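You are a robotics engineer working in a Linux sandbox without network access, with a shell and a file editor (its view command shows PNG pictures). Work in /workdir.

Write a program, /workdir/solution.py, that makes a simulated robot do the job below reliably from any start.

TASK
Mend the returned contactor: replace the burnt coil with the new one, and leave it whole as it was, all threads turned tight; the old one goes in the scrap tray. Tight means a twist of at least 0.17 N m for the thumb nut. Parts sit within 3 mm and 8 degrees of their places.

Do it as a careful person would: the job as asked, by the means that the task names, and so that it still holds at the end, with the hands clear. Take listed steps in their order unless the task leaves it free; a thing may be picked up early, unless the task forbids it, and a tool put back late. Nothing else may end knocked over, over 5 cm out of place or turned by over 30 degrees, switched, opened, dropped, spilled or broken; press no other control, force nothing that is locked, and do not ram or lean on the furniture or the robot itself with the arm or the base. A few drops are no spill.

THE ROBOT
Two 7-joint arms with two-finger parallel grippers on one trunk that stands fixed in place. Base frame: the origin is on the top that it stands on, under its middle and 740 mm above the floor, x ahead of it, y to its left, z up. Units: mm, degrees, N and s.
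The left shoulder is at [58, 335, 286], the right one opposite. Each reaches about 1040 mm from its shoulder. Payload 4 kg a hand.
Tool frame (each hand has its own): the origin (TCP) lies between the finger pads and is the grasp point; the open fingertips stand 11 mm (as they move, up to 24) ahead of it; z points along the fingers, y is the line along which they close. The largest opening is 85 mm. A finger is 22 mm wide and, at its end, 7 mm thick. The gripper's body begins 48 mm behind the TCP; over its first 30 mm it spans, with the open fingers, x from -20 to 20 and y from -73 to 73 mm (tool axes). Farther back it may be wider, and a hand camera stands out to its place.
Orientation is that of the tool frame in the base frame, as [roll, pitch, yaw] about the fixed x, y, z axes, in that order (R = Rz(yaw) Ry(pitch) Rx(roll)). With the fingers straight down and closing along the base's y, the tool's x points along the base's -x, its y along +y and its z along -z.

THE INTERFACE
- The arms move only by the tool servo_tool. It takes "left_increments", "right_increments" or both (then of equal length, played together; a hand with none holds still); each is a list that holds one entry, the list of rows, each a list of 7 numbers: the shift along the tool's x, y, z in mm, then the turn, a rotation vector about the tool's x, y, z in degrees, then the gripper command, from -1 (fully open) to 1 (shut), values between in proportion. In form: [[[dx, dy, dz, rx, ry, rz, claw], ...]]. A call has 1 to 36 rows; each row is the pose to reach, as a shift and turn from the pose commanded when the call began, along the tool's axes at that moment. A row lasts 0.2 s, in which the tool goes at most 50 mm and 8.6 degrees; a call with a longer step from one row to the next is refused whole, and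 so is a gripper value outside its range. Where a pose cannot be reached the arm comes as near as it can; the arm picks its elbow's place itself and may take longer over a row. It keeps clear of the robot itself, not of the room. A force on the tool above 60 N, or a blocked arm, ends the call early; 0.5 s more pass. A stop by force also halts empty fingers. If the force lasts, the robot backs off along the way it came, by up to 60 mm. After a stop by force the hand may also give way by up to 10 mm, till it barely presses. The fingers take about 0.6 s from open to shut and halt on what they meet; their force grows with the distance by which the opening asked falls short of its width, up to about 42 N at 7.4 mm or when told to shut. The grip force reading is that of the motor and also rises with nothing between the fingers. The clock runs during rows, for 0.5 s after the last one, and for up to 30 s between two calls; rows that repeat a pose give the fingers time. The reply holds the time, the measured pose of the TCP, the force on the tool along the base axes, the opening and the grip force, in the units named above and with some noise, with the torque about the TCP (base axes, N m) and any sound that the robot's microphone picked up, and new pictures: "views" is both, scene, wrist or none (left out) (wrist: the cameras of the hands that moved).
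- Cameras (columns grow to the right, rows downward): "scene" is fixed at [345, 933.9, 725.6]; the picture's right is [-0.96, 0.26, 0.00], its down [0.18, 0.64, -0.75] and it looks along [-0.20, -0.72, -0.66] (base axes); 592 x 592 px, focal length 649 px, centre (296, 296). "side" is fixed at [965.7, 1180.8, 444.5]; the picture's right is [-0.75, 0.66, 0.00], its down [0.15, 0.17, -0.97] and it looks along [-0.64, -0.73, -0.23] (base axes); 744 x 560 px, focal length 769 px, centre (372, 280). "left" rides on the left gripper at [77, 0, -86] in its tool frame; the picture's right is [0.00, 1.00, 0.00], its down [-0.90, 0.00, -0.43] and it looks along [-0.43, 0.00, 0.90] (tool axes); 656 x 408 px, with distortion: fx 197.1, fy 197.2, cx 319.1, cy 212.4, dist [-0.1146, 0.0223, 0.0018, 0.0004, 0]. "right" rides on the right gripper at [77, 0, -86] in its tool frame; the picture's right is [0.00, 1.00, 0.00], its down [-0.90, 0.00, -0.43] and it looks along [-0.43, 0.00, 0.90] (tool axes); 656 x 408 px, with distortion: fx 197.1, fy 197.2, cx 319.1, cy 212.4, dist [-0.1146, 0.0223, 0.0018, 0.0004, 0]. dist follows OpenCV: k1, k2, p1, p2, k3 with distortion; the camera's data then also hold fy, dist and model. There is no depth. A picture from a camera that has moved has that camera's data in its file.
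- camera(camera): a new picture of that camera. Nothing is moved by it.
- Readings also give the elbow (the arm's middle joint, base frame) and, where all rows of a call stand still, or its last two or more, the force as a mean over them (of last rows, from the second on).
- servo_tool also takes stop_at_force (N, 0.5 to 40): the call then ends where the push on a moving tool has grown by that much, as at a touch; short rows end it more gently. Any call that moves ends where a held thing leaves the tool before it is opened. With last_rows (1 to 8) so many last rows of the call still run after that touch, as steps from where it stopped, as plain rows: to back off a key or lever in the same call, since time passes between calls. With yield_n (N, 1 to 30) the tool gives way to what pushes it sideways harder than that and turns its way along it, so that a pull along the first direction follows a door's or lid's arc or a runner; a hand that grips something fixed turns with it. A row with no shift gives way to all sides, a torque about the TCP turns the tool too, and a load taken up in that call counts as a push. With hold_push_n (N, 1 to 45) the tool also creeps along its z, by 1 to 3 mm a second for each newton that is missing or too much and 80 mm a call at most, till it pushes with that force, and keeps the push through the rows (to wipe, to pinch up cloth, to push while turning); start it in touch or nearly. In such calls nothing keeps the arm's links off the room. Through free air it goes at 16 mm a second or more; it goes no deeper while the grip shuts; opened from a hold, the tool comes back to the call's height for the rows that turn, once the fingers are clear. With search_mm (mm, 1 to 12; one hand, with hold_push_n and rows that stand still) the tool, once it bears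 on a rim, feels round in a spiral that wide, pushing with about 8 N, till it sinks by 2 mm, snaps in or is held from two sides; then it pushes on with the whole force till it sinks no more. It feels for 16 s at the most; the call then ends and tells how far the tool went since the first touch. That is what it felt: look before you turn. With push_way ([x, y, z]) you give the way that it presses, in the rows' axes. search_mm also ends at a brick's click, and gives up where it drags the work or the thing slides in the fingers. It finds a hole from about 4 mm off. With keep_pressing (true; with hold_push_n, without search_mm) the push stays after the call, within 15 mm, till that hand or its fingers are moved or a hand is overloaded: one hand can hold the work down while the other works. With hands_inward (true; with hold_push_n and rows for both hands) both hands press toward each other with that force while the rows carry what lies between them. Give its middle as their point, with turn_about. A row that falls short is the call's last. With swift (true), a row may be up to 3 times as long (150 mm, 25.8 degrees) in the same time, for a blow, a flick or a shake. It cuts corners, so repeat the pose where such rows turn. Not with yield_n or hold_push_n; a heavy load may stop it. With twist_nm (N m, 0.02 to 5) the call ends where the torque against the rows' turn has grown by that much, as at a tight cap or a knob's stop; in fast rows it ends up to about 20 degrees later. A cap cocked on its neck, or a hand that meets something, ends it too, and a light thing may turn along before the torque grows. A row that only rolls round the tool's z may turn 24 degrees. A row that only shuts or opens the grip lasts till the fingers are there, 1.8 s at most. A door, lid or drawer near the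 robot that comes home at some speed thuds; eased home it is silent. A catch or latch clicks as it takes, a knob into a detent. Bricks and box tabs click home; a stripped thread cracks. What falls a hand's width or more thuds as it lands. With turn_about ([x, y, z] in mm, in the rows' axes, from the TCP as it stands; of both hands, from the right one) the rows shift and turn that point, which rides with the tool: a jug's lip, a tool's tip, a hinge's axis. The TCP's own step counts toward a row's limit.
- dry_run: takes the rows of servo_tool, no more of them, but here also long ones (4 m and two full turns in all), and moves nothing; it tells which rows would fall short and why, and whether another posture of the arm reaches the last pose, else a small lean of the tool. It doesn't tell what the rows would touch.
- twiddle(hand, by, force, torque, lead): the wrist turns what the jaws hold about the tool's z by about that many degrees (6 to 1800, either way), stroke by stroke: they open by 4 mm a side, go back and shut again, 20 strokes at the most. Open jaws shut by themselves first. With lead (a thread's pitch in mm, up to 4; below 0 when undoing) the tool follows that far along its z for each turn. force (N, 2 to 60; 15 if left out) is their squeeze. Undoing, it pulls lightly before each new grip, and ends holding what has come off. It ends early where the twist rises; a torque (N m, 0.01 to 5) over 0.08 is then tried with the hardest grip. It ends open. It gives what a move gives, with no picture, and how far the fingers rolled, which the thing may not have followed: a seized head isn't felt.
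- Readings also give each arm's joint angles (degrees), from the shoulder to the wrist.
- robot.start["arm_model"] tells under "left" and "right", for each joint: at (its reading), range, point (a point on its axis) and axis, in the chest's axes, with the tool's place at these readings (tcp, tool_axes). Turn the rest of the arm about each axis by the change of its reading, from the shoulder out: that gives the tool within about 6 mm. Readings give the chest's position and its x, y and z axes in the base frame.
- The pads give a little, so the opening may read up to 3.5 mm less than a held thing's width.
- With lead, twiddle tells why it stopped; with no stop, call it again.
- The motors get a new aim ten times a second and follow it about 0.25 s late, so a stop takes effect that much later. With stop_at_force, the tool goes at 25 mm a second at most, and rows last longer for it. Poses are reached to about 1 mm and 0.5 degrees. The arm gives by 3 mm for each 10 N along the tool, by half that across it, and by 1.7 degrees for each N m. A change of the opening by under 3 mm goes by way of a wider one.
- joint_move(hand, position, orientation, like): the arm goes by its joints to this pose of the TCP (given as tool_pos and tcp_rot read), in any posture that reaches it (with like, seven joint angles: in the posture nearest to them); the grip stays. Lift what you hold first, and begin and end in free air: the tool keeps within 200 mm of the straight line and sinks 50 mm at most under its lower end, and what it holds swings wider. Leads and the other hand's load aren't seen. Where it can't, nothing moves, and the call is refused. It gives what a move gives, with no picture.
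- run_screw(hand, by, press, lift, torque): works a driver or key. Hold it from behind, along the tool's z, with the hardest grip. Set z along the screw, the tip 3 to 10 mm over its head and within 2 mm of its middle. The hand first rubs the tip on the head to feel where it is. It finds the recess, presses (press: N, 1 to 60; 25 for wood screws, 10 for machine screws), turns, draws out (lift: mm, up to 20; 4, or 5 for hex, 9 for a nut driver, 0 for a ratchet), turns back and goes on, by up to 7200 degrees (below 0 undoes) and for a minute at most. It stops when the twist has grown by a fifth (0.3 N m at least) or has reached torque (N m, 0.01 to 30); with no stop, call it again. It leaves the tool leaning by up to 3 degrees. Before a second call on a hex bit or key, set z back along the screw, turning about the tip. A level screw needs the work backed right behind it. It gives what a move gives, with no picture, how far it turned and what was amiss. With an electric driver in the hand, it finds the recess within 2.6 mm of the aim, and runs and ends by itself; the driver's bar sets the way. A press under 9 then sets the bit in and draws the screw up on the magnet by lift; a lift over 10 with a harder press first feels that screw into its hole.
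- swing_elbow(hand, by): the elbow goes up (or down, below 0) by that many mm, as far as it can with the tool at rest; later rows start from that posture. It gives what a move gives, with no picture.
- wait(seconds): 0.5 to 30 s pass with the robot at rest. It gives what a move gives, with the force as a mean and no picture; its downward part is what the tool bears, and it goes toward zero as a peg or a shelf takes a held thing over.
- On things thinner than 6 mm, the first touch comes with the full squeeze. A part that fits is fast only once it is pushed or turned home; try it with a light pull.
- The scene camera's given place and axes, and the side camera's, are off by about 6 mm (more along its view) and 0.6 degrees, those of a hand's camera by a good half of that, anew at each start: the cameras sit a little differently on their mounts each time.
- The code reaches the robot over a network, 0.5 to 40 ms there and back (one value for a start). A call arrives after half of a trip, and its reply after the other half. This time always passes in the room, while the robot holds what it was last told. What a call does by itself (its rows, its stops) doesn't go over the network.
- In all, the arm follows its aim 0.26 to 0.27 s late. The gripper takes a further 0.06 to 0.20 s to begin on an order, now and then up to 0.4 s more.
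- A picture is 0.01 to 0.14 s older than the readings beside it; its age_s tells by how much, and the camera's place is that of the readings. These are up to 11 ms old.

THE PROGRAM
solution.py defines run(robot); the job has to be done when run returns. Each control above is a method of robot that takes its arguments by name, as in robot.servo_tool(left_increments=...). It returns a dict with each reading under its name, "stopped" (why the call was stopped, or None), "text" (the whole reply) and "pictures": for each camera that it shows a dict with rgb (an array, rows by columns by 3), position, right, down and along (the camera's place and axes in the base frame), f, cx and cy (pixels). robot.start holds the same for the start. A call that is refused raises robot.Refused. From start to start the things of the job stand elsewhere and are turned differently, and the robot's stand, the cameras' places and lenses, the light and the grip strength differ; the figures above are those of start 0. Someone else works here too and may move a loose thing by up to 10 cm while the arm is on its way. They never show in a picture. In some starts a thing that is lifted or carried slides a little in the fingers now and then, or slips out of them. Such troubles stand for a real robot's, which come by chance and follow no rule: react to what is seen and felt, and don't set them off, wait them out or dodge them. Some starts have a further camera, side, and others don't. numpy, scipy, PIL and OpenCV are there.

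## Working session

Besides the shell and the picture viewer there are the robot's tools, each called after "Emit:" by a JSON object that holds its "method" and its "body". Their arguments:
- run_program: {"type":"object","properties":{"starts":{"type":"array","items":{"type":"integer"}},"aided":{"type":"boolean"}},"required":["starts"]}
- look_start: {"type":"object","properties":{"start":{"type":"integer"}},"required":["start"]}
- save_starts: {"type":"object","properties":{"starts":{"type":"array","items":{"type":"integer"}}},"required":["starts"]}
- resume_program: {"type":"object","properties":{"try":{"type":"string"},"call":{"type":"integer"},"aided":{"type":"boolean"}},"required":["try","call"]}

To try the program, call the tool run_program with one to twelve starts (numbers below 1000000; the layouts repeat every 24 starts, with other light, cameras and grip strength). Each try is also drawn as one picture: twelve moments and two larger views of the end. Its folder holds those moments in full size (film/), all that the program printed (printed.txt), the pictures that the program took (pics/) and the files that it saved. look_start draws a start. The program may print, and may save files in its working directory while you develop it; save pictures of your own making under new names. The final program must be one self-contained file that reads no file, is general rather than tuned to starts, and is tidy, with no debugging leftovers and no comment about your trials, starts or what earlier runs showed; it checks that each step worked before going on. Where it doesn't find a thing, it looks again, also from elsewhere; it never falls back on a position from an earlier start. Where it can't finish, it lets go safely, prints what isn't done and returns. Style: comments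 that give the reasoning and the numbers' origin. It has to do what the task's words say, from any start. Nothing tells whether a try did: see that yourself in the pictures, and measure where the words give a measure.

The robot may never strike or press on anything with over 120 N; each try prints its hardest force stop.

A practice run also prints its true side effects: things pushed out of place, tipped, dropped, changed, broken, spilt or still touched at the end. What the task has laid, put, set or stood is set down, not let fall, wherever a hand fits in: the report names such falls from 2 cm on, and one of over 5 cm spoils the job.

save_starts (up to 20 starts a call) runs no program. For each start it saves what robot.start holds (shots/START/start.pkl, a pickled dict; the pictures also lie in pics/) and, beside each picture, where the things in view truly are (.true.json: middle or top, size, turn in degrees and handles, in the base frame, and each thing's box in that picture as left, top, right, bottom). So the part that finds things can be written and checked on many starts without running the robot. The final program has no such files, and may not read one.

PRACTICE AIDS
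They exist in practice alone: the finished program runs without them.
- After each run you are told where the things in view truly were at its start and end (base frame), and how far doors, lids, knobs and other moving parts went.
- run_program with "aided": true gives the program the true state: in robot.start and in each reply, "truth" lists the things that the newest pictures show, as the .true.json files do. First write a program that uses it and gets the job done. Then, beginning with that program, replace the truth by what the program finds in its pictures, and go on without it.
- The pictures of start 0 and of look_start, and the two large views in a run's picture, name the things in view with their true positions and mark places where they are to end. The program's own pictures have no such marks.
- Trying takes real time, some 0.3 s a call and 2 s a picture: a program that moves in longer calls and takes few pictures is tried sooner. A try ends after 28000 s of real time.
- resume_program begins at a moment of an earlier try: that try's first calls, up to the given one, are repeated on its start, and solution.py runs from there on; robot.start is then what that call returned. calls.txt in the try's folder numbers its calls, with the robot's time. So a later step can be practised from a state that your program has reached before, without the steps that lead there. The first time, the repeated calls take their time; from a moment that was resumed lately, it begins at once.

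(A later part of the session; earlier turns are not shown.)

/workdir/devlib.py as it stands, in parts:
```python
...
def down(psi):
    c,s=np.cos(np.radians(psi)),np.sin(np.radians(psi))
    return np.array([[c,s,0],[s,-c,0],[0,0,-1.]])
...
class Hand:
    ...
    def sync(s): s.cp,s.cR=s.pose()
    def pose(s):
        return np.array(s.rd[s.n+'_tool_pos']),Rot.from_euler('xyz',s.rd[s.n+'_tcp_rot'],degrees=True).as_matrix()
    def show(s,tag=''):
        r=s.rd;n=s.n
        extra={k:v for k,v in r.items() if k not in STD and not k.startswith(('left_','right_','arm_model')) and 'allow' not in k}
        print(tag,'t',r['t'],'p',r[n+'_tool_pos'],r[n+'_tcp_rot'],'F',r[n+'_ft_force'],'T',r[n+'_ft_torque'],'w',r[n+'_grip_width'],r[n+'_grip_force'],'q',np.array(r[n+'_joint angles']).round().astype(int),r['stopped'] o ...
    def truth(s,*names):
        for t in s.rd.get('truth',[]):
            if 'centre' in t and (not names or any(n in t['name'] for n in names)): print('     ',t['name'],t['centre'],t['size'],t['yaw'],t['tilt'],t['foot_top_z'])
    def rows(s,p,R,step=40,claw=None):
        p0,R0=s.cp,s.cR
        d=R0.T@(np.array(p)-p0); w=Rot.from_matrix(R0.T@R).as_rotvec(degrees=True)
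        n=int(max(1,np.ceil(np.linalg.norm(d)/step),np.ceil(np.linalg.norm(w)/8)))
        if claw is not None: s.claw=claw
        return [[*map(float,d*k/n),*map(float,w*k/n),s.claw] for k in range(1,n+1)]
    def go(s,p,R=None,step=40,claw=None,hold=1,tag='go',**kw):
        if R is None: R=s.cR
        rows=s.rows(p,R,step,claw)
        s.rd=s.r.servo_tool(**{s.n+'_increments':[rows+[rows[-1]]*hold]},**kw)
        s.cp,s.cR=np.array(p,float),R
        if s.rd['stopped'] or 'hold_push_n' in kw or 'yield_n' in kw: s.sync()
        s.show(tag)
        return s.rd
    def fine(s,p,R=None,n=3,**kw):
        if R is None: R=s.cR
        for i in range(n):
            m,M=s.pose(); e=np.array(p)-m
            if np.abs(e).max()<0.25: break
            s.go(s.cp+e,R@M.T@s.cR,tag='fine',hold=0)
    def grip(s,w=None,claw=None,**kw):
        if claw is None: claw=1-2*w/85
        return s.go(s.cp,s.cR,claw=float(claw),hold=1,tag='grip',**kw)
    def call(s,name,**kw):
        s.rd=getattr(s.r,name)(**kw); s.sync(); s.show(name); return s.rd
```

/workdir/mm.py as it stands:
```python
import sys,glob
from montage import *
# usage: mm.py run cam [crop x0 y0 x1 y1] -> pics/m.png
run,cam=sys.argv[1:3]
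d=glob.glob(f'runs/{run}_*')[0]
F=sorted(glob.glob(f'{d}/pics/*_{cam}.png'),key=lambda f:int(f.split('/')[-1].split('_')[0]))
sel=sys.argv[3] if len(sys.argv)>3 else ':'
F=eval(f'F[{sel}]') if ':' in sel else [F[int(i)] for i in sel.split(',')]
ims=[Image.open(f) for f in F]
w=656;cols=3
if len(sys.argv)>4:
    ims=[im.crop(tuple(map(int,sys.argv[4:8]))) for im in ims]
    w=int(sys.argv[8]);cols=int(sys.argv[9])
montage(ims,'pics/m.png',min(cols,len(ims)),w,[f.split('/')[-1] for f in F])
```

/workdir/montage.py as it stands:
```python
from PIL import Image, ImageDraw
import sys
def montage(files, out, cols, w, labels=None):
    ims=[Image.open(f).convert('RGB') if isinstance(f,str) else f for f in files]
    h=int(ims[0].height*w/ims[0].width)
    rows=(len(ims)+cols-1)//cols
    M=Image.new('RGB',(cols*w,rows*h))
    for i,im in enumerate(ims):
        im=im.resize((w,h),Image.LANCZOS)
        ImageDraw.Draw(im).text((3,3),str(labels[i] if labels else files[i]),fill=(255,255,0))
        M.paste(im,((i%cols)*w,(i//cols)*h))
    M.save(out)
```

Emit:
{"method": "resume_program", "body": {"try": "006_start1", "call": 135, "aided": true}}

```text
start 1: the program ran to its end; ended at 447 s after 16 calls; force stops 0; side effects: rw armature is still touched; picture: runs/007_start1/film.png
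truly, at the start (base frame, mm): new coil middle [480.0, 492.0, 17.0], turned -78.0 degrees; contact head middle [364.0, 378.0, 79.0], turned -135.0 degrees; thumb nut middle [388.0, 402.0, 110.0], turned -135.0 degrees; thumb nut middle [340.0, 354.0, 110.0], turned -135.0 degrees; burnt coil middle [363.0, 379.0, 42.0], turned -135.0 degrees; scrap tray top [130.0, 132.0, 4.0], turned -138.0 degrees; magnet housing middle [364.0, 378.0, 62.0], turned -135.0 degrees; repair jig middle [364.0, 378.0, 9.0], turned -135.0 degrees; spare coil kit board middle [558.0, 639.0, 4.0], turned -131.0 degrees; coil change leaflet middle [564.0, 235.0, 133.0], turned -141.0 degrees; scrap tray middle [130.0, 132.0, 15.0], turned -138.0 degrees; yellow box middle [138.0, -74.0, 8.0], turned -134.0 degrees
truly, at the end (base frame, mm): new coil middle [480.0, 492.0, 17.0], turned -78.0 degrees; sprung armature middle [364.0, 378.0, 153.0], turned -135.0 degrees; contact head middle [441.0, 652.0, 27.0], turned -135.0 degrees; thumb nut middle [379.0, 560.0, 9.0], turned -8.0 degrees; thumb nut middle [329.0, 520.0, 9.0], turned -33.0 degrees; burnt coil middle [363.0, 378.0, 42.0], turned -135.0 degrees; scrap tray top [130.0, 132.0, 4.0], turned -138.0 degrees; magnet housing middle [364.0, 378.0, 62.0], turned -135.0 degrees; repair jig middle [364.0, 378.0, 9.0], turned -135.0 degrees; coil change leaflet middle [564.0, 235.0, 133.0], turned -141.0 degrees; spare coil kit board middle [558.0, 639.0, 4.0], turned -131.0 degrees; scrap tray middle [130.0, 132.0, 15.0], turned -138.0 degrees; yellow box middle [138.0, -74.0, 8.0], turned -134.0 degrees
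1] stopped in row 2 (left hand): the force on the tool changed by as much as was asked; the commanded pose now lies on the row's line, as far along as the tool got {'stopped in row 2 (left hand)': "the force on the tool changed by as much as was asked; the commanded pose now lies on the row's line, as far along as the tool got"}
go t 428.7 p [441.1, 649.6, 56.7] [179.7, -0.2, 45.0] F [-0.5, -0.2, -0.4] T [-0.05, -0.03, 0.01] w 85.3 0.1 q [-20  45  32  96 -31  48  21]  
      contact head [441.0, 652.0, 27.0] [88.0, 56.0, 46.0] -135.0 8 [0.0, 54.0]
go t 430.2 p [441.9, 648.7, 199.9] [179.7, -0.3, 45.0] F [-1.0, -0.5, 0.2] T [0.02, 0.02, 0.02] w 85.3 0.1 q [-17  34  37  87 -22  67  14]  
go t 432.6 p [363.4, 378.5, 168.1] [-180.0, 0.0, 45.0] F [-1.2, -0.1, 0.7] T [0.01, 0.05, 0.03] w 85.3 0.1 q [ 23  13  38 124 -11  46 -23]  
go t 433.5 p [361.9, 379.6, 129.7] [-180.0, 0.1, 45.1] F [0.0, 0.2, 0.0] T [-0.02, -0.01, -0.01] w 85.3 0.0 q [ 19  18  36 128 -16  39 -17]  
go t 436.7 p [363.5, 378.5, 148.7] [-179.8, -0.1, 135.0] F [0.4, 0.1, 0.0] T [0.02, -0.03, 0.0] w 85.3 0.1 q [ 40  22  64 126 -27  47 -94]  
go t 437.6 p [363.0, 378.4, 129.0] [-179.6, -0.2, 135.0] F [-0.6, -0.6, 0.6] T [-0.03, 0.0, -0.01] w 34.3 0.1 q [ 36  24  60 128 -31  44 -90]  
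go t 439.2 p [363.0, 378.7, 103.9] [-179.6, -0.1, 135.0] F [1.0, 2.4, 1.9] T [-0.03, 0.05, -0.02] w 34.1 0.2 q [ 32  27  56 130 -36  40 -86]  
fine t 439.9 p [363.8, 377.9, 103.8] [179.8, 0.0, 134.9] F [0.0, 2.8, 1.3] T [0.0, -0.01, -0.08] w 34.1 0.1 q [ 33  27  56 130 -36  39 -86]  
grip t 441.5 p [364.0, 377.2, 105.4] [179.7, 0.1, 134.8] F [-0.2, -0.5, 5.8] T [-0.02, -0.05, -0.01] w 10.3 40.9 q [ 33  27  56 130 -36  40 -86]  
      sprung armature [364.0, 377.0, 70.0] [52.0, 46.0, 42.0] -135.0 0 [49.0, 91.0]
go t 443.8 p [362.5, 377.8, 119.1] [179.8, 0.0, 134.8] F [0.1, -0.1, -1.9] T [0.02, -0.02, 0.0] w 10.3 40.6 q [ 35  25  58 129 -33  42 -89]  
      sprung armature [363.0, 378.0, 84.0] [52.0, 46.0, 42.0] -135.0 0 [62.0, 105.0]
go t 447.0 p [363.7, 378.3, 189.0] [179.8, 0.0, 134.8] F [-0.1, 0.3, -1.3] T [0.01, 0.04, 0.05] w 10.3 40.9 q [  48   16   71  123  -20   53 -101]  
      sprung armature [364.0, 378.0, 153.0] [52.0, 46.0, 42.0] -135.0 0 [132.0, 174.0]
      burnt coil [363.0, 378.0, 42.0] [36.0, 45.0, 33.0] -135.0 0 [25.0, 58.0]
right hand would fall short: row 5, 6, 7, 8 (row 5: joint 6 at its end (1 is at the shoulder); short by 34.0 mm and 8.0 degrees; no clear posture reaches the last pose from here)
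```

```bash
cd /workdir; python3 mm.py 007 left -9: 220 120 420 320 500 3; cp pics/m.png pics/m1.png;  python3 -c "
from PIL import Image
import glob
k=lambda f:int(f.split('/')[-1].split('_')[0])
f=sorted(glob.glob('runs/007_start1/pics/*_side.png'),key=k)[-1]; g=sorted(glob.glob('runs/007_start1/pics/*_scene.png'),key=k)[-1]
M=Image.new('RGB',(1400,700)); M.paste(Image.open(f).crop((350,220,520,390)).resize((700,700),Image.LANCZOS),(0,0)); M.paste(Image.open(g).crop((170,280,340,450)).resize((700,700),Image.LANCZOS),(700,0)); M.save('pics/m2.png')"
```

```text
(no output)
```

View /workdir/pics/m1.png

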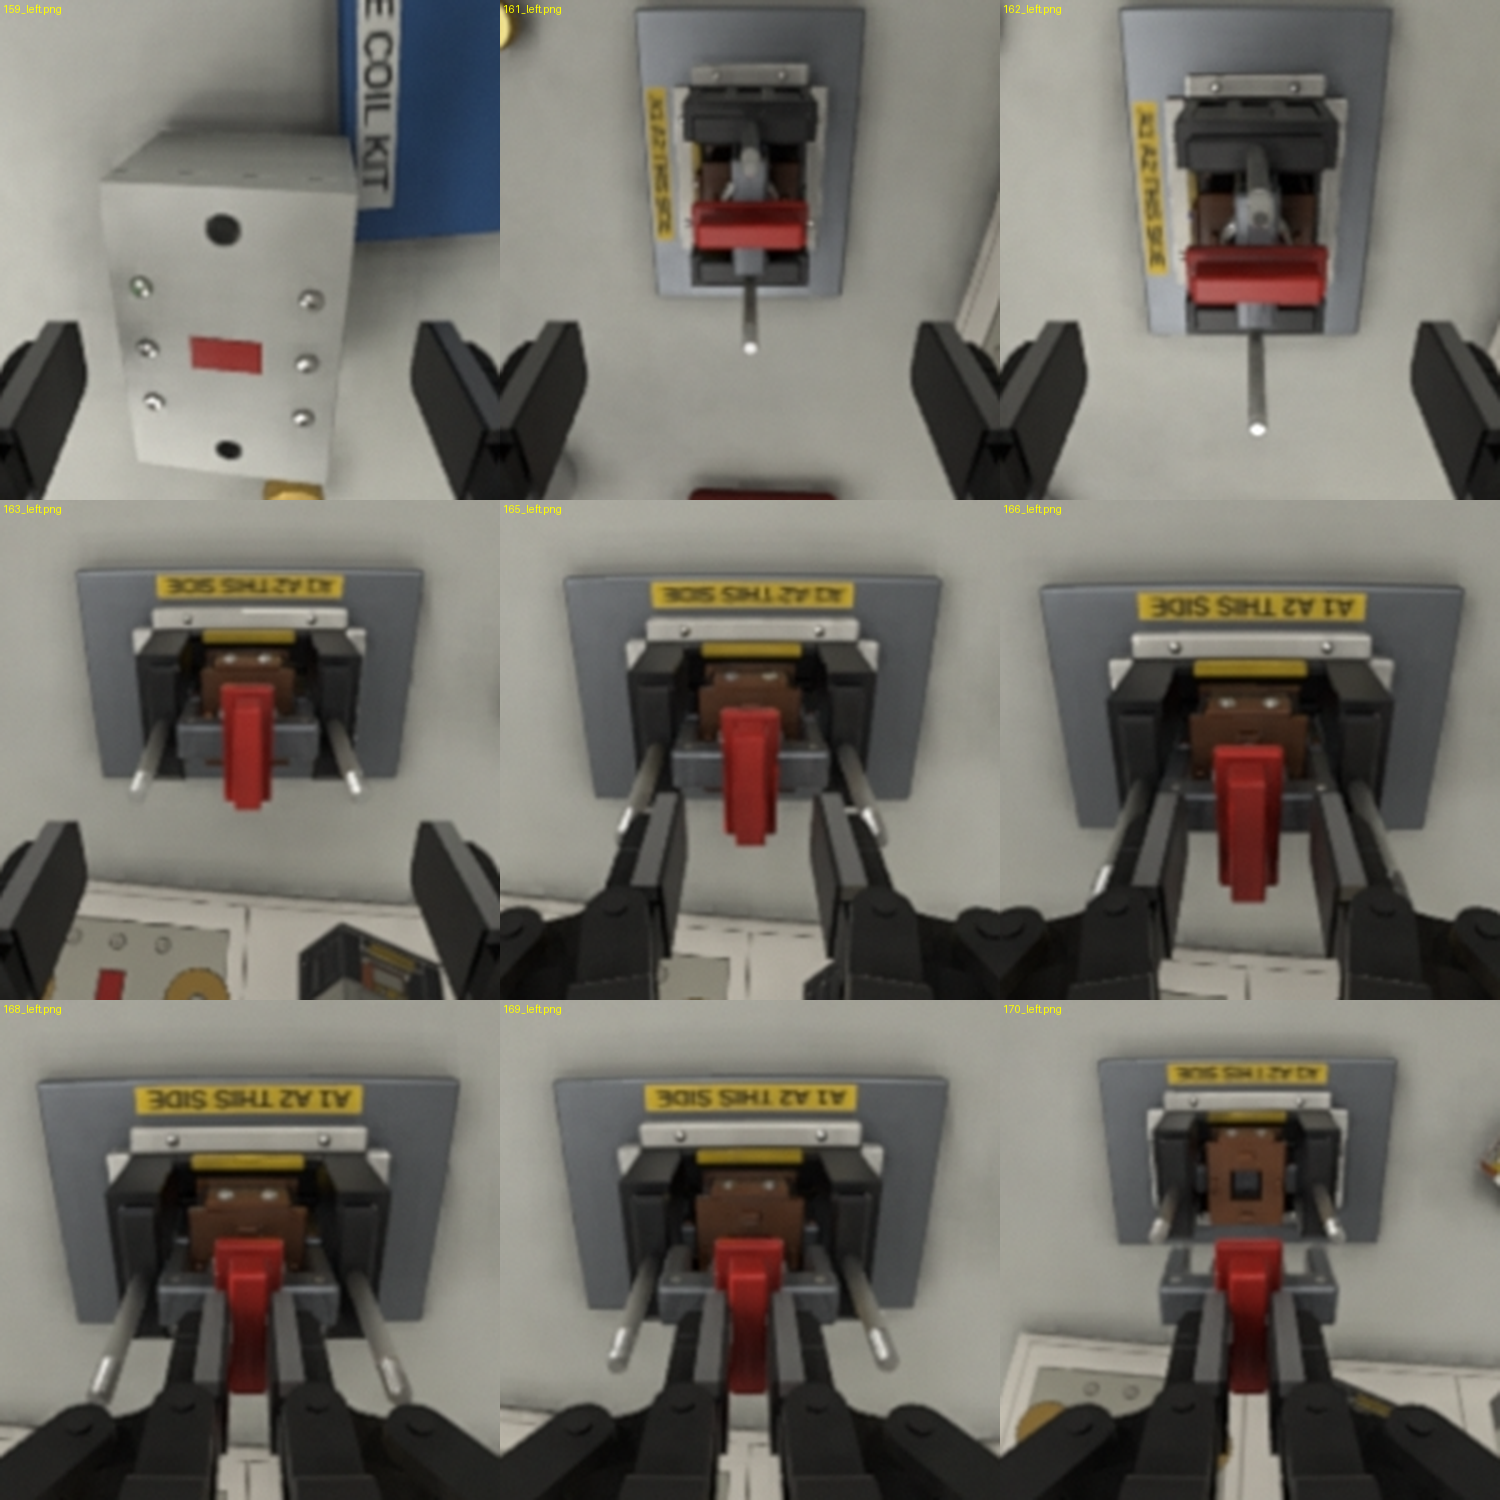

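View /workdir/pics/m2.png

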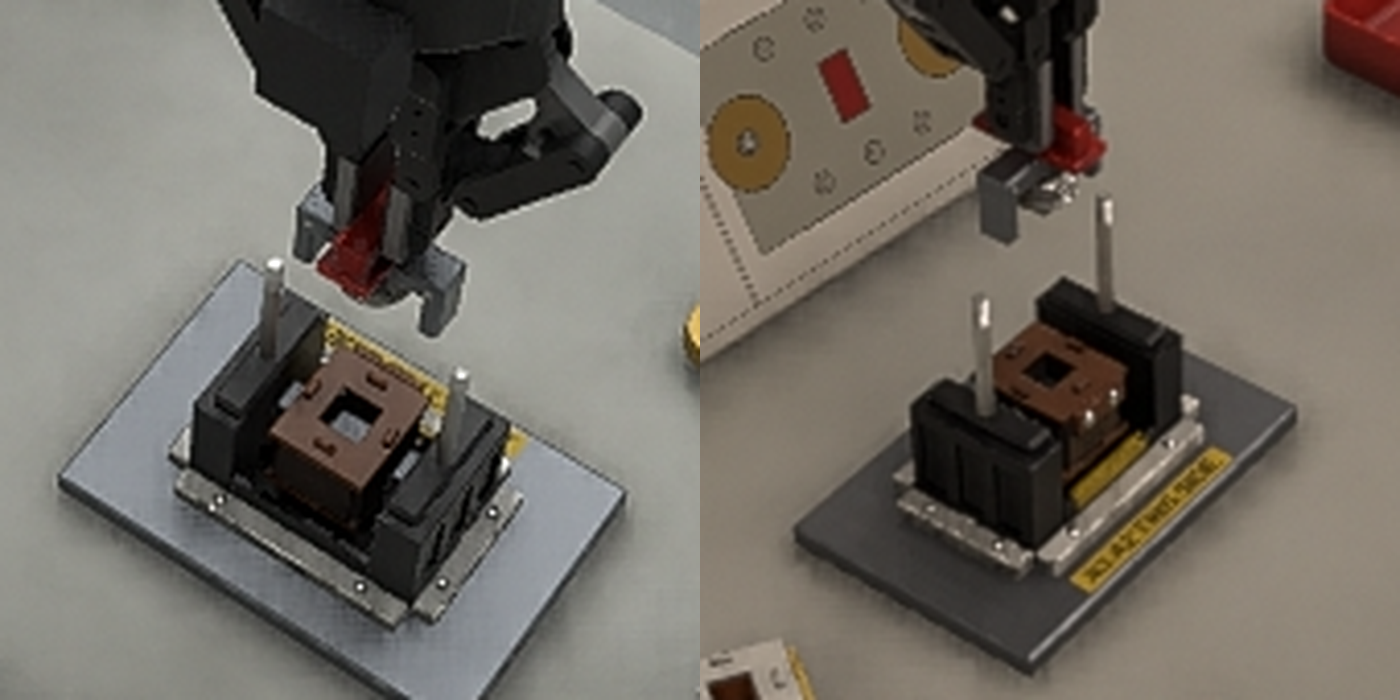

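```bash
cd /workdir; tail -2 runs/007_start1/calls.txt; cat > solution.py <<'E'
import sys; sys.path.insert(0,'/workdir')
from devlib import *
def run(robot):
    L=Hand(robot,'left',robot.start,claw=1)
    c=np.array([364,378,0.])
    P=np.array([260,460,0.])
    L.go(P+[0,0,190],down(135))
    L.go(P+[0,0,70])
    L.go(P+[0,0,45],step=1.5,stop_at_force=3)
    L.go(L.cp,claw=0.3,views='wrist'); L.truth('arma')
    L.go(P+[0,0,100],step=10,views='wrist')
    L.go(P+[0,0,100],down(225),claw=-1,views='wrist')
    L.go(P+[40,40,40],down(225),views='wrist'); L.truth('arma')
    L.go(P+[0,0,190],down(135))
    L.go(c+[0,0,150],down(135),views='wrist')
    L.go(c+[0,0,150],down(45),views='wrist',claw=1-2*65/85)
    L.go(c+[0,0,100],down(45),step=10,views='wrist')
    L.go(c+[-1,1,62],down(45),step=5,views='wrist')
    L.fine(c+[-1,1,62],n=1)
    L.grip(claw=1,views='wrist'); L.truth('burnt')
    L.go(c+[-1,1,90],step=2,views='wrist'); L.truth('burnt')
    L.go(c+[0,0,190],step=6,views='both'); L.truth('burnt')
    robot.camera(camera='side')
    T=np.array([130,132,0.])
    print(robot.dry_run(left_increments=[L.rows(T+[0,0,190],down(0))])['text'])
    L.go([260,260,190],down(0))
    L.go(T+[15,-15,190],down(0))
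    print(robot.dry_run(left_increments=[L.rows(T+[15,-15,35],down(0))])['text'])
    L.go(T+[15,-15,60])
    L.go(T+[15,-15,30],step=2,stop_at_force=3)
    L.go(L.cp,claw=-0.4,views='wrist'); L.truth('burnt')
    L.go(T+[15,-15,190])
    L.go([260,260,190],down(20),claw=-1)
    L.go(c+[0,0,150],down(45),views='wrist')
    L.go(c+[0,0,100],down(45),views='wrist')
    L.go(c+[0,0,150],down(45))
    L.go(c+[0,0,135],down(135),views='both')
    robot.camera(camera='side')
    N=np.array([480,492,0.])
    L.go(N+[0,0,150],down(135))
    for psi in (192,102,12):
        L.go(N+[0,0,150],down(psi))
        L.go(N+[0,0,50],down(psi),views='wrist')
        L.go(N+[0,0,150],down(psi))
E
```

```text
150 447.0 s camera
151 447.0 s dry_run
```

Emit:
{"method": "resume_program", "body": {"try": "007_start1", "call": 151, "aided": true}}

```text
start 1: the program ran to its end; ended at 524 s after 41 calls; force stops 1, the hardest at 60 N; side effects: rw burnt was dropped, not set down; burnt coil was let fall 9 cm into its place; picture: runs/008_start1/film.png
truly, at the start (base frame, mm): new coil middle [480.0, 492.0, 17.0], turned -78.0 degrees; contact head middle [364.0, 378.0, 79.0], turned -135.0 degrees; thumb nut middle [388.0, 402.0, 110.0], turned -135.0 degrees; thumb nut middle [340.0, 354.0, 110.0], turned -135.0 degrees; burnt coil middle [363.0, 379.0, 42.0], turned -135.0 degrees; scrap tray top [130.0, 132.0, 4.0], turned -138.0 degrees; magnet housing middle [364.0, 378.0, 62.0], turned -135.0 degrees; repair jig middle [364.0, 378.0, 9.0], turned -135.0 degrees; spare coil kit board middle [558.0, 639.0, 4.0], turned -131.0 degrees; coil change leaflet middle [564.0, 235.0, 133.0], turned -141.0 degrees; scrap tray middle [130.0, 132.0, 15.0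], turned -138.0 degrees; yellow box middle [138.0, -74.0, 8.0], turned -134.0 degrees
truly, at the end (base frame, mm): new coil middle [480.0, 492.0, 17.0], turned -78.0 degrees; sprung armature middle [113.0, 81.0, 23.0], turned -11.0 degrees; contact head middle [441.0, 653.0, 27.0], turned -135.0 degrees; thumb nut middle [379.0, 560.0, 9.0], turned -8.0 degrees; thumb nut middle [329.0, 520.0, 9.0], turned -33.0 degrees; burnt coil middle [142.0, 137.0, 22.0], turned -116.0 degrees; scrap tray top [141.0, 120.0, 4.0], turned -132.0 degrees; magnet housing middle [350.0, 364.0, 66.0], turned -136.0 degrees; coil change leaflet middle [564.0, 235.0, 133.0], turned -141.0 degrees; repair jig middle [363.0, 377.0, 9.0], turned -135.0 degrees; spare coil kit board middle [558.0, 639.0, 4.0], turned -131.0 degrees; scrap tray middle [141.0, 120.0, 15.0], turned -132.0 degrees; yellow box middle [138.0, -74.0, 8.0], turned -134.0 degrees
5.3 0.1 q [ 93 -26  77 118  26  70 -61]  {'stops so far': '1, the hardest at 60 N'}
go t 501.2 p [344.5, 360.7, 204.8] [179.3, -0.2, 34.0] F [0.1, 0.1, 0.9] T [0.03, 0.02, 0.03] w 85.3 0.0 q [101 -26  88 124  30  60 -63]  {'stops so far': '1, the hardest at 60 N'}
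go t 502.4 p [345.0, 361.4, 253.9] [179.3, -0.2, 34.0] F [0.0, -0.6, -0.8] T [0.0, -0.01, 0.01] w 85.3 0.0 q [ 93 -25  78 118  26  69 -60]  {'stops so far': '1, the hardest at 60 N'}
go t 505.5 p [344.8, 361.0, 238.4] [179.9, 1.0, 124.3] F [0.9, 0.6, 0.0] T [-0.01, -0.03, 0.02] w 85.3 0.0 q [  86   -6   90  120    6   59 -123]  {'stops so far': '1, the hardest at 60 N'}
go t 507.5 p [480.4, 450.2, 255.2] [179.9, 1.0, 124.2] F [0.7, -0.5, -1.3] T [0.02, 0.01, 0.02] w 85.3 0.1 q [ 120  -31  117   93   28   73 -132]  {'stops so far': '1, the hardest at 60 N'}
go t 509.8 p [479.9, 450.9, 254.0] [-179.1, 0.4, -178.9] F [-0.5, 0.5, 0.5] T [-0.02, -0.01, 0.01] w 85.3 0.0 q [ 134  -23  142   93   14   69 -175]  {'stops so far': '1, the hardest at 60 N'}
go t 511.2 p [480.7, 451.1, 154.3] [-179.1, 0.4, -178.9] F [-0.4, -0.5, -0.9] T [0.01, -0.02, -0.03] w 85.3 0.0 q [ 142  -29  154  102   14   52 -175]  {'stops so far': '1, the hardest at 60 N'}
go t 512.5 p [479.7, 453.7, 253.9] [-179.1, 0.4, -179.0] F [-0.7, 0.6, 0.1] T [0.02, 0.0, -0.02] w 85.3 0.0 q [ 139  -22  151   93   10   68 -171]  {'stops so far': '1, the hardest at 60 N'}
go t 515.7 p [479.7, 451.6, 253.5] [179.6, 0.7, 90.8] F [-0.1, 0.7, 0.1] T [-0.03, 0.03, 0.0] w 85.3 0.1 q [125 -27 128  93  22  70 -93]  {'stops so far': '1, the hardest at 60 N'}
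go t 517.0 p [481.9, 451.2, 155.9] [179.6, 0.7, 90.9] F [0.7, -0.9, -0.3] T [0.0, -0.03, -0.02] w 85.3 0.1 q [129 -34 133 103  29  56 -99]  {'stops so far': '1, the hardest at 60 N'}
go t 518.4 p [481.1, 451.5, 255.6] [179.5, 0.7, 90.9] F [-0.1, -0.6, 0.0] T [-0.03, -0.03, 0.0] w 85.3 0.0 q [126 -26 129  93  21  71 -92]  {'stops so far': '1, the hardest at 60 N'}
go t 521.5 p [479.7, 451.8, 253.7] [179.1, -0.2, 1.0] F [-1.0, 0.2, 0.5] T [0.02, -0.01, -0.02] w 85.3 0.1 q [116 -38 104  93  37  78 -18]  {'stops so far': '1, the hardest at 60 N'}
go t 522.8 p [480.9, 450.9, 155.7] [179.1, -0.1, 1.1] F [0.1, 0.1, -1.2] T [-0.03, 0.02, -0.03] w 85.3 0.0 q [120 -45 111 103  45  66 -25]  {'stops so far': '1, the hardest at 60 N'}
go t 524.2 p [478.9, 450.9, 254.9] [179.3, -0.5, 1.1] F [0.5, 0.5, -0.3] T [0.01, 0.01, 0.0] w 85.3 0.0 q [116 -38 103  94  37  78 -19]  {'stops so far': '1, the hardest at 60 N'}
```

```bash
cd /workdir; sed 's/{.*//' runs/008_start1/printed.txt | cut -c1-260 | head -34 
```

```text
go t 449.2 p [260.8, 459.6, 190.6] [-179.8, 0.1, 134.8] F [-0.1, 0.1, -0.8] T [-0.01, 0.02, -0.02] w 0.2 29.3 q [  50   -7   80  132    9   49 -111]  
go t 451.4 p [260.6, 458.4, 71.7] [-179.8, 0.1, 134.8] F [0.8, -0.4, -0.3] T [-0.02, -0.01, -0.01] w 0.2 28.5 q [ 110  -25  139  144   45   23 -146]  
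go t 455.6 p [260.4, 460.0, 45.8] [-179.8, 0.1, 134.8] F [0.2, -0.4, -0.7] T [-0.02, 0.0, 0.01] w 0.2 28.3 q [ 119  -29  151  145   56   16 -154]  
go t 456.9 p [260.4, 460.0, 45.8] [-179.8, 0.1, 134.8] F [0.2, 0.3, 0.5] T [0.0, 0.03, -0.01] w 29.9 0.0 q [ 119  -29  151  145   56   16 -154]  
      sprung armature [365.0, 379.0, 70.0] [52.0, 46.0, 42.0] -135.0 0 [49.0, 91.0]
go t 458.9 p [260.0, 460.0, 99.7] [-179.8, 0.1, 134.8] F [-0.6, -0.6, 0.5] T [0.03, 0.01, -0.01] w 29.9 0.1 q [ 100  -21  128  142   35   30 -137]  
go t 461.6 p [258.9, 461.5, 100.0] [-179.5, 0.0, -146.0] F [0.0, -0.1, 0.1] T [-0.02, 0.01, -0.01] w 84.8 0.0 q [ 135  -14  174  141    2   25 -176]  
go t 463.1 p [305.7, 493.6, 40.8] [-178.2, 0.1, -146.2] F [-0.7, 0.0, 0.0] T [0.01, 0.0, -0.02] w 84.8 0.0 q [ 136  -30  175  135    2   16 -176]  
      sprung armature [365.0, 379.0, 70.0] [52.0, 46.0, 42.0] -135.0 0 [49.0, 91.0]
go t 466.3 p [259.1, 461.2, 191.4] [-180.0, 0.5, 124.2] F [-0.4, 0.1, -0.6] T [-0.01, -0.01, 0.01] w 84.8 0.0 q [102   2 142 132  -2  49 -83]  
go t 467.9 p [343.6, 359.0, 151.4] [-180.0, 0.5, 124.2] F [0.0, 0.6, 0.5] T [0.01, 0.04, 0.01] w 84.8 0.1 q [ 132  -14  136  130   14   41 -130]  
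go t 471.0 p [345.1, 360.6, 152.0] [179.5, -0.2, 33.7] F [0.4, -0.3, -0.1] T [0.0, 0.02, -0.01] w 65.0 0.1 q [115 -22 111 130  29  45 -58]  
go t 472.8 p [344.1, 359.6, 101.5] [179.5, -0.1, 33.7] F [0.5, -0.6, -0.1] T [0.0, -0.03, -0.01] w 65.0 0.1 q [127 -28 123 134  41  36 -68]  
go t 475.3 p [344.3, 360.4, 65.6] [179.4, 0.0, 33.8] F [-0.6, -3.0, 5.4] T [0.09, 0.04, 0.03] w 65.0 0.1 q [134 -32 133 136  50  30 -76]  
fine t 476.3 p [366.0, 375.7, 61.7] [180.0, 0.1, 44.9] F [0.3, 0.3, 0.8] T [0.0, -0.02, -0.03] w 65.0 0.1 q [136 -34 137 132  47  31 -81]  
grip t 477.9 p [363.8, 377.6, 62.3] [-179.6, 0.2, 45.4] F [-3.8, 2.4, 0.9] T [0.17, 0.09, -0.04] w 45.4 40.1 q [136 -34 137 132  47  31 -81]  
      burnt coil [365.0, 379.0, 42.0] [36.0, 45.0, 33.0] -135.0 0 [25.0, 58.0]
go t 482.9 p [344.8, 360.8, 91.3] [179.8, 0.2, 45.3] F [-0.8, 0.9, -2.2] T [-0.02, 0.0, -0.04] w 44.9 39.8 q [131 -28 129 134  40  34 -79]  
      burnt coil [347.0, 363.0, 70.0] [36.0, 45.0, 33.0] -134.0 6 [51.0, 88.0]
go t 487.0 p [345.0, 361.5, 192.1] [179.8, 0.2, 45.3] F [-0.2, -0.7, -1.8] T [-0.02, 0.01, 0.01] w 44.9 38.9 q [108 -15 106 125  18  52 -58]  
      burnt coil [347.0, 364.0, 170.0] [36.0, 45.0, 33.0] -134.0 6 [152.0, 189.0]
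every row is in reach
go t 489.4 p [219.4, 265.2, 193.3] [179.3, -0.6, -11.1] F [-0.5, 1.2, -2.9] T [-0.03, -0.02, -0.01] w 44.9 39.8 q [ 88 -21  50 140  20  55 -41]  
go t 491.2 p [79.4, 146.7, 192.4] [179.4, -0.5, -11.0] F [0.1, -0.2, -2.2] T [-0.01, 0.01, 0.0] w 44.9 39.2 q [ 99  -9  12 138   3  50 -77]  
left hand would fall short: row 2, 3, 4 (row 2: joint 4 at its end (1 is at the shoulder); short by 16.0 mm and 0.0 degrees; no clear posture reaches the last pose from here; it does with the tool turned by [15.0, -3.0, 0.0] degrees about the base axes)
go t 492.9 p [80.4, 145.9, 135.0] [179.4, -0.6, -11.0] F [0.0, -0.3, -2.4] T [0.01, 0.02, -0.04] w 44.9 39.8 q [ 97   1  13 146   0  33 -73]  
go t 493.9 p [80.4, 145.8, 135.2] [179.3, -0.6, -11.0] F [0.4, 0.3, -2.4] T [0.0, 0.0, -0.02] w 44.9 39.5 q [ 97   1  13 146   0  33 -73]  
go t 495.0 p [80.4, 145.8, 135.2] [179.3, -0.6, -11.0] F [0.3, 0.5, -0.6] T [-0.02, -0.01, -0.01] w 59.2 0.1 q [ 97   1  13 146   0  33 -73]  
      burnt coil [142.0, 137.0, 22.0] [36.0, 45.0, 33.0] -116.0 90 [4.0, 40.0]
go t 496.6 p [80.3, 150.7, 295.8] [179.3, -0.6, -11.0] F [0.7, -0.5, -0.4] T [-0.03, -0.03, 0.01] w 59.2 0.1 q [ 98 -18   9 123   4  74 -79]  
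go t 498.3 p [219.3, 267.2, 295.9] [179.1, -0.2, 9.2] F [0.2, -0.2, 0.9] T [-0.02, -0.02, 0.03] w 85.3 0.0 q [ 87 -30  36 124  17  80 -67]  
go t 500.1 p [344.0, 362.4, 254.6] [179.3, -0.1, 34.0] F [-0.7, 0.1, -0.4] T [0.0, -0.03, 0.0] w 85.3 0.1 q [ 93 -26  77 118  26  70 -61]  
go t 501.2 p [344.5, 360.7, 204.8] [179.3, -0.2, 34.0] F [0.1, 0.1, 0.9] T [0.03, 0.02, 0.03] w 85.3 0.0 q [101 -26  88 124  30  60 -63]  
go t 502.4 p [345.0, 361.4, 253.9] [179.3, -0.2, 34.0] F [0.0, -0.6, -0.8] T [0.0, -0.01, 0.01] w 85.3 0.0 q [ 93 -25  78 118  26  69 -60]  
```

View /workdir/runs/008_start1/film.png

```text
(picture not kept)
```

```bash
cd /workdir; python3 - <<'E'
import re
s=open('devlib.py').read()
s=s.replace("        if s.rd['stopped'] or 'hold_push_n' in kw or 'yield_n' in kw: s.sync()\n","        if s.rd['stopped'] or 'hold_push_n' in kw or 'yield_n' in kw: s.sync()\n        elif np.linalg.norm(s.pose()[0]-s.cp)>6: s.show('SHORT'); print(s.rd['text'][-300:]); raise SystemExit\n")
s=s.replace("r['stopped'] or '',extra or '')","(r['stopped'] or '')[:70],{k:str(v)[:150] for k,v in extra.items() if not k.startswith('stopped in')} or '')")
open('devlib.py','w').write(s)
E
cat > solution.py <<'E'
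import sys; sys.path.insert(0,'/workdir')
from devlib import *
def run(robot):
    r=robot.wait(seconds=0.5)
    L=Hand(robot,'left',r,claw=1); L.show()
    r=robot.camera(camera='left'); L.rd['truth']=r['truth']; L.truth('arma')
    for i in range(4): L.call('wait',seconds=1)
E
```

```text
(no output)
```

Emit:
{"method": "resume_program", "body": {"try": "007_start1", "call": 149, "aided": true}}

```text
start 1: the program ran to its end; ended at 460 s after 6 calls; force stops 0; side effects: rw lower was pushed out of place; rw lower is still touched; rw armature is still touched; picture: runs/009_start1/film.png
truly, at the start (base frame, mm): new coil middle [480.0, 492.0, 17.0], turned -78.0 degrees; contact head middle [364.0, 378.0, 79.0], turned -135.0 degrees; thumb nut middle [388.0, 402.0, 110.0], turned -135.0 degrees; thumb nut middle [340.0, 354.0, 110.0], turned -135.0 degrees; burnt coil middle [363.0, 379.0, 42.0], turned -135.0 degrees; scrap tray top [130.0, 132.0, 4.0], turned -138.0 degrees; magnet housing middle [364.0, 378.0, 62.0], turned -135.0 degrees; repair jig middle [364.0, 378.0, 9.0], turned -135.0 degrees; spare coil kit board middle [558.0, 639.0, 4.0], turned -131.0 degrees; coil change leaflet middle [564.0, 235.0, 133.0], turned -141.0 degrees; scrap tray middle [130.0, 132.0, 15.0], turned -138.0 degrees; yellow box middle [138.0, -74.0, 8.0], turned -134.0 degrees
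truly, at the end (base frame, mm): new coil middle [480.0, 492.0, 17.0], turned -78.0 degrees; sprung armature middle [346.0, 360.0, 152.0], turned -135.0 degrees; contact head middle [437.0, 656.0, 23.0], turned -133.0 degrees; thumb nut middle [379.0, 560.0, 9.0], turned -8.0 degrees; thumb nut middle [329.0, 520.0, 9.0], turned -33.0 degrees; burnt coil middle [351.0, 367.0, 123.0], turned -135.0 degrees; scrap tray top [130.0, 132.0, 4.0], turned -138.0 degrees; magnet housing middle [347.0, 362.0, 143.0], turned -135.0 degrees; repair jig middle [364.0, 378.0, 9.0], turned -135.0 degrees; coil change leaflet middle [564.0, 235.0, 133.0], turned -141.0 degrees; spare coil kit board middle [558.0, 639.0, 4.0], turned -131.0 degrees; scrap tray middle [130.0, 132.0, 15.0], turned -138.0 degrees; yellow box middle [138.0, -74.0, 8.0], turned -134.0 degrees
 t 453.5 p [363.4, 378.4, 185.4] [179.7, 0.0, 135.0] F [-0.4, -0.2, -5.1] T [0.08, -0.04, 0.02] w 35.8 16.3 q [  48   17   71  123  -20   53 -100]  
      sprung armature [346.0, 361.0, 152.0] [52.0, 46.0, 42.0] -135.0 13 [126.0, 178.0]
wait t 455.0 p [363.4, 378.4, 185.4] [179.7, 0.0, 135.0] F [-0.4, -0.2, -4.8] T [0.08, -0.04, -0.01] w 35.8 17.0 q [  48   17   71  123  -20   53 -100]  
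wait t 456.5 p [363.4, 378.4, 185.4] [179.7, 0.0, 135.0] F [-0.4, 0.1, -4.4] T [0.05, -0.03, -0.02] w 35.8 17.0 q [  48   17   71  123  -20   53 -100]  
wait t 458.1 p [363.4, 378.4, 185.4] [179.7, 0.0, 135.0] F [0.1, 0.7, -4.8] T [0.04, -0.07, -0.01] w 35.8 16.6 q [  48   17   71  123  -20   53 -100]  
wait t 459.6 p [363.4, 378.4, 185.4] [179.7, 0.0, 135.0] F [-0.2, 0.0, -4.1] T [0.08, -0.03, 0.01] w 35.8 16.7 q [  48   17   71  123  -20   53 -100]
```

```bash
cd /workdir; cat > ana.py <<'E'
import json,glob,pickle,numpy as np
def truth(s):
    T={}
    for f in glob.glob(f'shots/{s}/pics/*.true.json'):
        for t in json.load(open(f))['things']:
            if 'centre' in t: T[t['name']]=t
    return T
def start(s): return pickle.load(open(f'shots/{s}/start.pkl','rb'))
S=[s for s in range(24) if s!=15]
if __name__=='__main__':
  for s in S:
    T=truth(s); h=T['contact head']; c=np.array(h['centre'][:2]); a=np.radians(h['yaw']); R=np.array([[np.cos(a),np.sin(a)],[-np.sin(a),np.cos(a)]])
    o=f'{s:2d} '
    for n in ('coil change leaflet','new coil','spare coil kit board','scrap tray','yellow box'):
        if n in T: o+=f" {n[:6]} {str((R@(np.array(T[n]['centre'][:2])-c)).round().astype(int)):11s} {(T[n]['yaw']-h['yaw']+180)%360-180:5.0f}"
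        else: o+=' '*25
    print(o, 'pole',(R@(-c)).round(), 'L',(R@([60,330]-c)).round())
E
python3 ana.py
python3 -c "
from PIL import Image
M=Image.new('RGB',(1800,900))
M.paste(Image.open('shots/0/pics/000_side.png').crop((340,0,540,240)).resize((600,720),Image.LANCZOS),(0,0))
M.paste(Image.open('shots/7/pics/000_side.png').crop((450,0,690,240)).resize((600,600),Image.LANCZOS),(600,0))
M.paste(Image.open('shots/8/pics/000_side.png').crop((280,0,520,480)).resize((450,900),Image.LANCZOS),(1200,0))
M.save('pics/m.png')"
```

```text
 0                           new co [-277   42]   -65 spare  [-308  -35]    -5 scrap  [335 -81]      37                          pole [-175.  110.] L [155.  50.]
 1  coil c [-40 243]      -6 new co [-163    1]    57 spare  [-322  -47]     4 scrap  [339   8]      -3 yellow [479 160]       1 pole [525.  10.] L [ 249. -181.]
 2                           new co [-245  -93]    13 spare  [-328  -77]    18                                                   pole [175.  60.] L [505.   0.]
 3  coil c [ -6 284]      11 new co [-350 -121]   -16 spare  [-315  -40]   -36                          yellow [479 160]       1 pole [525.  10.] L [ 249. -181.]
 4  coil c [-30 304]      12 new co [-234   57]  -172                          scrap  [352 -38]       2 yellow [480 160]       1 pole [ 175. -140.] L [-155.  -80.]
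 5                           new co [-269 -149]     0 spare  [-342  -21]    35                                                   pole [175.  60.] L [505.   0.]
 6  coil c [-112  239]    -1 new co [-298  -71]  -119 spare  [-293  -32]   -33 scrap  [348 -20]     -13 yellow [479 160]       1 pole [525.  10.] L [ 249. -181.]
 7  coil c [-41 280]      15 new co [-446   29]   -61 spare  [-275  -32]    21 scrap  [346   5]     -22 yellow [479 160]       1 pole [525.  10.] L [ 249. -181.]
 8  coil c [-27 229]     -10 new co [-171   42]   -83                                                                            pole [ 175. -140.] L [-155.  -80.]
 9  coil c [ -4 220]      13 new co [-151 -115]  -172 spare  [-277  -27]     2 scrap  [355  18]       5 yellow [479 160]       1 pole [525.  10.] L [ 249. -181.]
10  coil c [ 43 302]       5 new co [-143   57]   170 spare  [-290  -32]    16                          yellow [480 160]       1 pole [ 175. -140.] L [-155.  -80.]
11  coil c [-18 304]      13 new co [-153   72]   129 spare  [-271  -73]   -12                                                   pole [475.  59.] L [ 199. -132.]
12  coil c [  5 272]       9 new co [ -16 -124]   -76 spare  [-307  -85]   -39 scrap  [323  -4]      15                          pole [475.  10.] L [ 199. -181.]
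13  coil c [ 43 298]      14 new co [-290   15]    36                                                                            pole [ 175. -140.] L [-155.  -80.]
14                           new co [-296   57]   -15 spare  [-299  -18]   -15 scrap  [300 -78]     -32                          pole [-175.  110.] L [155.  50.]
16  coil c [ 79 257]      12 new co [-228   81]   127                                                                            pole [ 175. -140.] L [-155.  -80.]
17  coil c [  1 296]       6 new co [-268   35]   -82 spare  [-276  -19]     3                                                   pole [475.  59.] L [ 199. -132.]
18                           new co [-266  -77]   -26                                                                            pole [-175.   10.] L [155. -50.]
19  coil c [-40 294]       0 new co [-247  -62]   125 spare  [-245   14]     3 scrap  [342 -37]       8 yellow [479 160]       1 pole [525.  10.] L [ 249. -181.]
20  coil c [ 54 260]       6 new co [ 20 103]      83 spare  [-231  -14]    28                                                   pole [475.  59.] L [ 199. -132.]
21  coil c [-27 304]       9 new co [-196   13]    22                                                                            pole [ 175. -140.] L [-155.  -80.]
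22  coil c [ 99 226]      14 new co [-316  108]   -28                                                                            pole [ 175. -140.] L [-155.  -80.]
23  coil c [ 69 267]      14 new co [-262   78]    66 spare  [-247  -11]   -16 scrap  [355   3]      10 yellow [479 160]       1 pole [525.  10.] L [ 249. -181.]
```

View /workdir/pics/m.png

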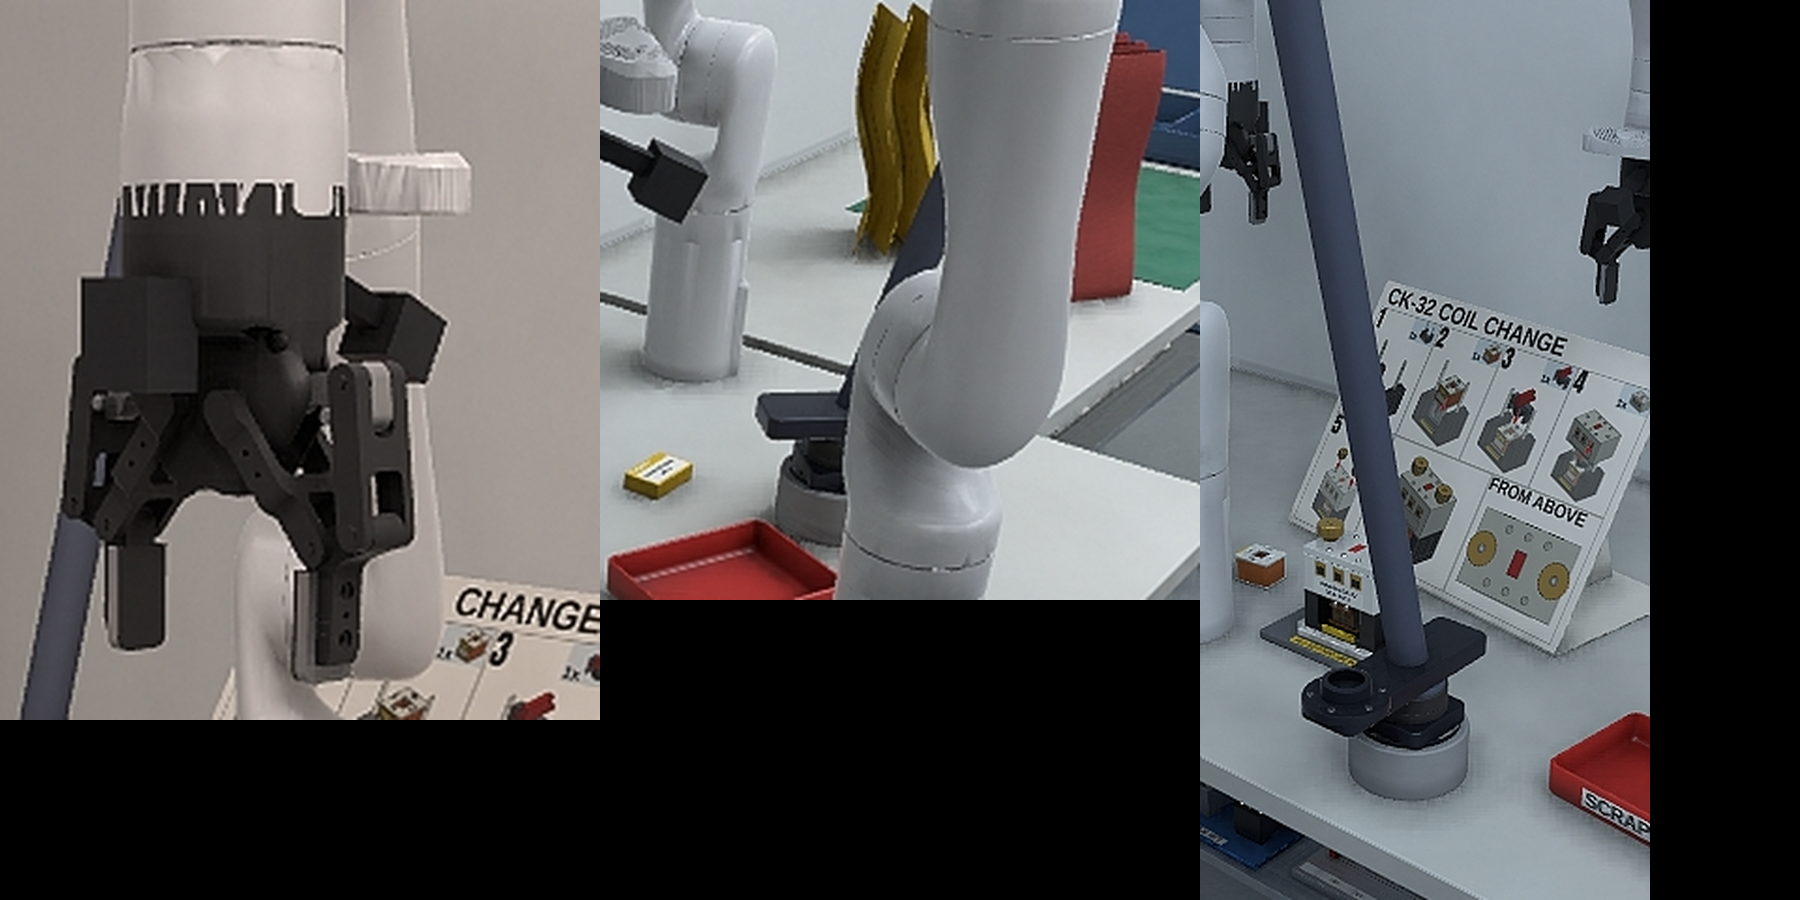

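```bash
mkdir -p /workdir/src; cd /workdir; cat > src/a_head.py <<'E'
import numpy as np
import cv2
from scipy.optimize import least_squares
from scipy.spatial.transform import Rotation

UP = np.array([0.0, 0.0, 1.0])


def unit(v):
    return np.asarray(v, float) / np.linalg.norm(v)


def wrap(angle):
    return (angle + 180.0) % 360.0 - 180.0


def rot(rotvec_deg):
    return cv2.Rodrigues(np.radians(np.asarray(rotvec_deg, float)))[0]


def rotvec(R):
    return Rotation.from_matrix(R).as_rotvec(degrees=True)


def frame(p=(0, 0, 0), R=None, yaw=0.0):
    """A pose as a 4x4 matrix."""
    T = np.eye(4)
    T[:3, :3] = rot([0, 0, yaw]) if R is None else R
    T[:3, 3] = p
    return T


def inv(T):
    return frame(-T[:3, :3].T @ T[:3, 3], T[:3, :3].T)


def apply(T, points):
    return np.asarray(points, float) @ T[:3, :3].T + T[:3, 3]
E
cat > t_overlay.py <<'E'
exec(open('src/a_head.py').read())
from ana import *
from montage import *
def fk(m,q):
    T=np.eye(4);pts=[]
    for p,a,at,qi in zip(m['point'],m['axis'],m['at'],q):
        pts.append(apply(T,p)); R=rot(unit(a)*(qi-at)); T=T@frame(np.array(p)-R@p,R)
    return np.array(pts)+[0,0,285.9], frame([0,0,285.9])@T@frame(m['tcp'],np.array(m['tool_axes']).T)
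def proj(c,P):
    d=P-c['position']; z=d@c['along']; return np.stack([c['cx']+c['f']*(d@c['right'])/z,c['cy']+c['f']*(d@c['down'])/z],-1),z
def line(a,b,r,n): return [(*(np.array(a)*(1-t)+np.array(b)*t),r) for t in np.linspace(0,1,n)]
HAND=np.array(line([0,0,-75],[0,0,-310],46,7)+[(83,0,-100,24),(60,0,-112,14),(-45,0,-80,22),(-45,0,-100,22),(65,25,-152,24),(65,-25,-152,24)]+
  [(0,s*y,z,r) for s in(1,-1) for y,z,r in((46,2,12),(48,-14,12),(55,-35,18),(56,-58,18),(45,-78,20))])
POLE=np.array(line([0,0,25],[0,0,60],48,2)+line([-70,0,100],[55,0,100],32,5)+line([0,0,100],[-150,0,900],22,20))
ims=[]
for s,cam in ((0,'scene'),(0,'side'),(8,'side'),(14,'scene'),(13,'scene'),(5,'scene')):
    d=start(s);c=d['pictures'][cam];im=cv2.resize(c['rgb'],None,fx=1.5,fy=1.5)
    sp=[POLE]
    for h in('left','right'):
        J,T=fk(d['arm_model'][h],d[h+'_joint angles'])
        sp.append(np.c_[apply(T,HAND[:,:3]),HAND[:,3]])
        sp.append(np.array(line([*J[0][:2],40],J[1],48,6)+line(J[1],J[3],50,8)+line(J[3],J[5],45,7)))
    sp=np.vstack(sp);uv,z=proj(c,sp[:,:3])
    for u,zz,r in zip(uv,z,sp[:,3]):
        if zz>50: cv2.circle(im,tuple((u*1.5).round().astype(int).tolist()),int(1.5*r*c['f']/zz),(0,255,0),1)
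    ims.append(Image.fromarray(im[:840,:888] if cam=='scene' else im[:840,150:1038]))
montage(ims,'pics/m.png',3,660,['']*6)
m=start(1)['arm_model']['left']
for q,p in (([12.5, 47.9, 54.2, 106.2, -49.4, 52.7, -114.8],[479.8, 492.4, 60.7]),([44.0, 26.8, 71.4, 127.2, -34.3, 49.2, -175.7],[363.8, 376.4, 140.9])):
    print(fk(m,q)[1][:3,3]-p)
E
python3 t_overlay.py
```

```text
[-0.13798272  0.20410507  0.3246578 ]
[ 0.00501189  0.35131574 -0.03343239]
```

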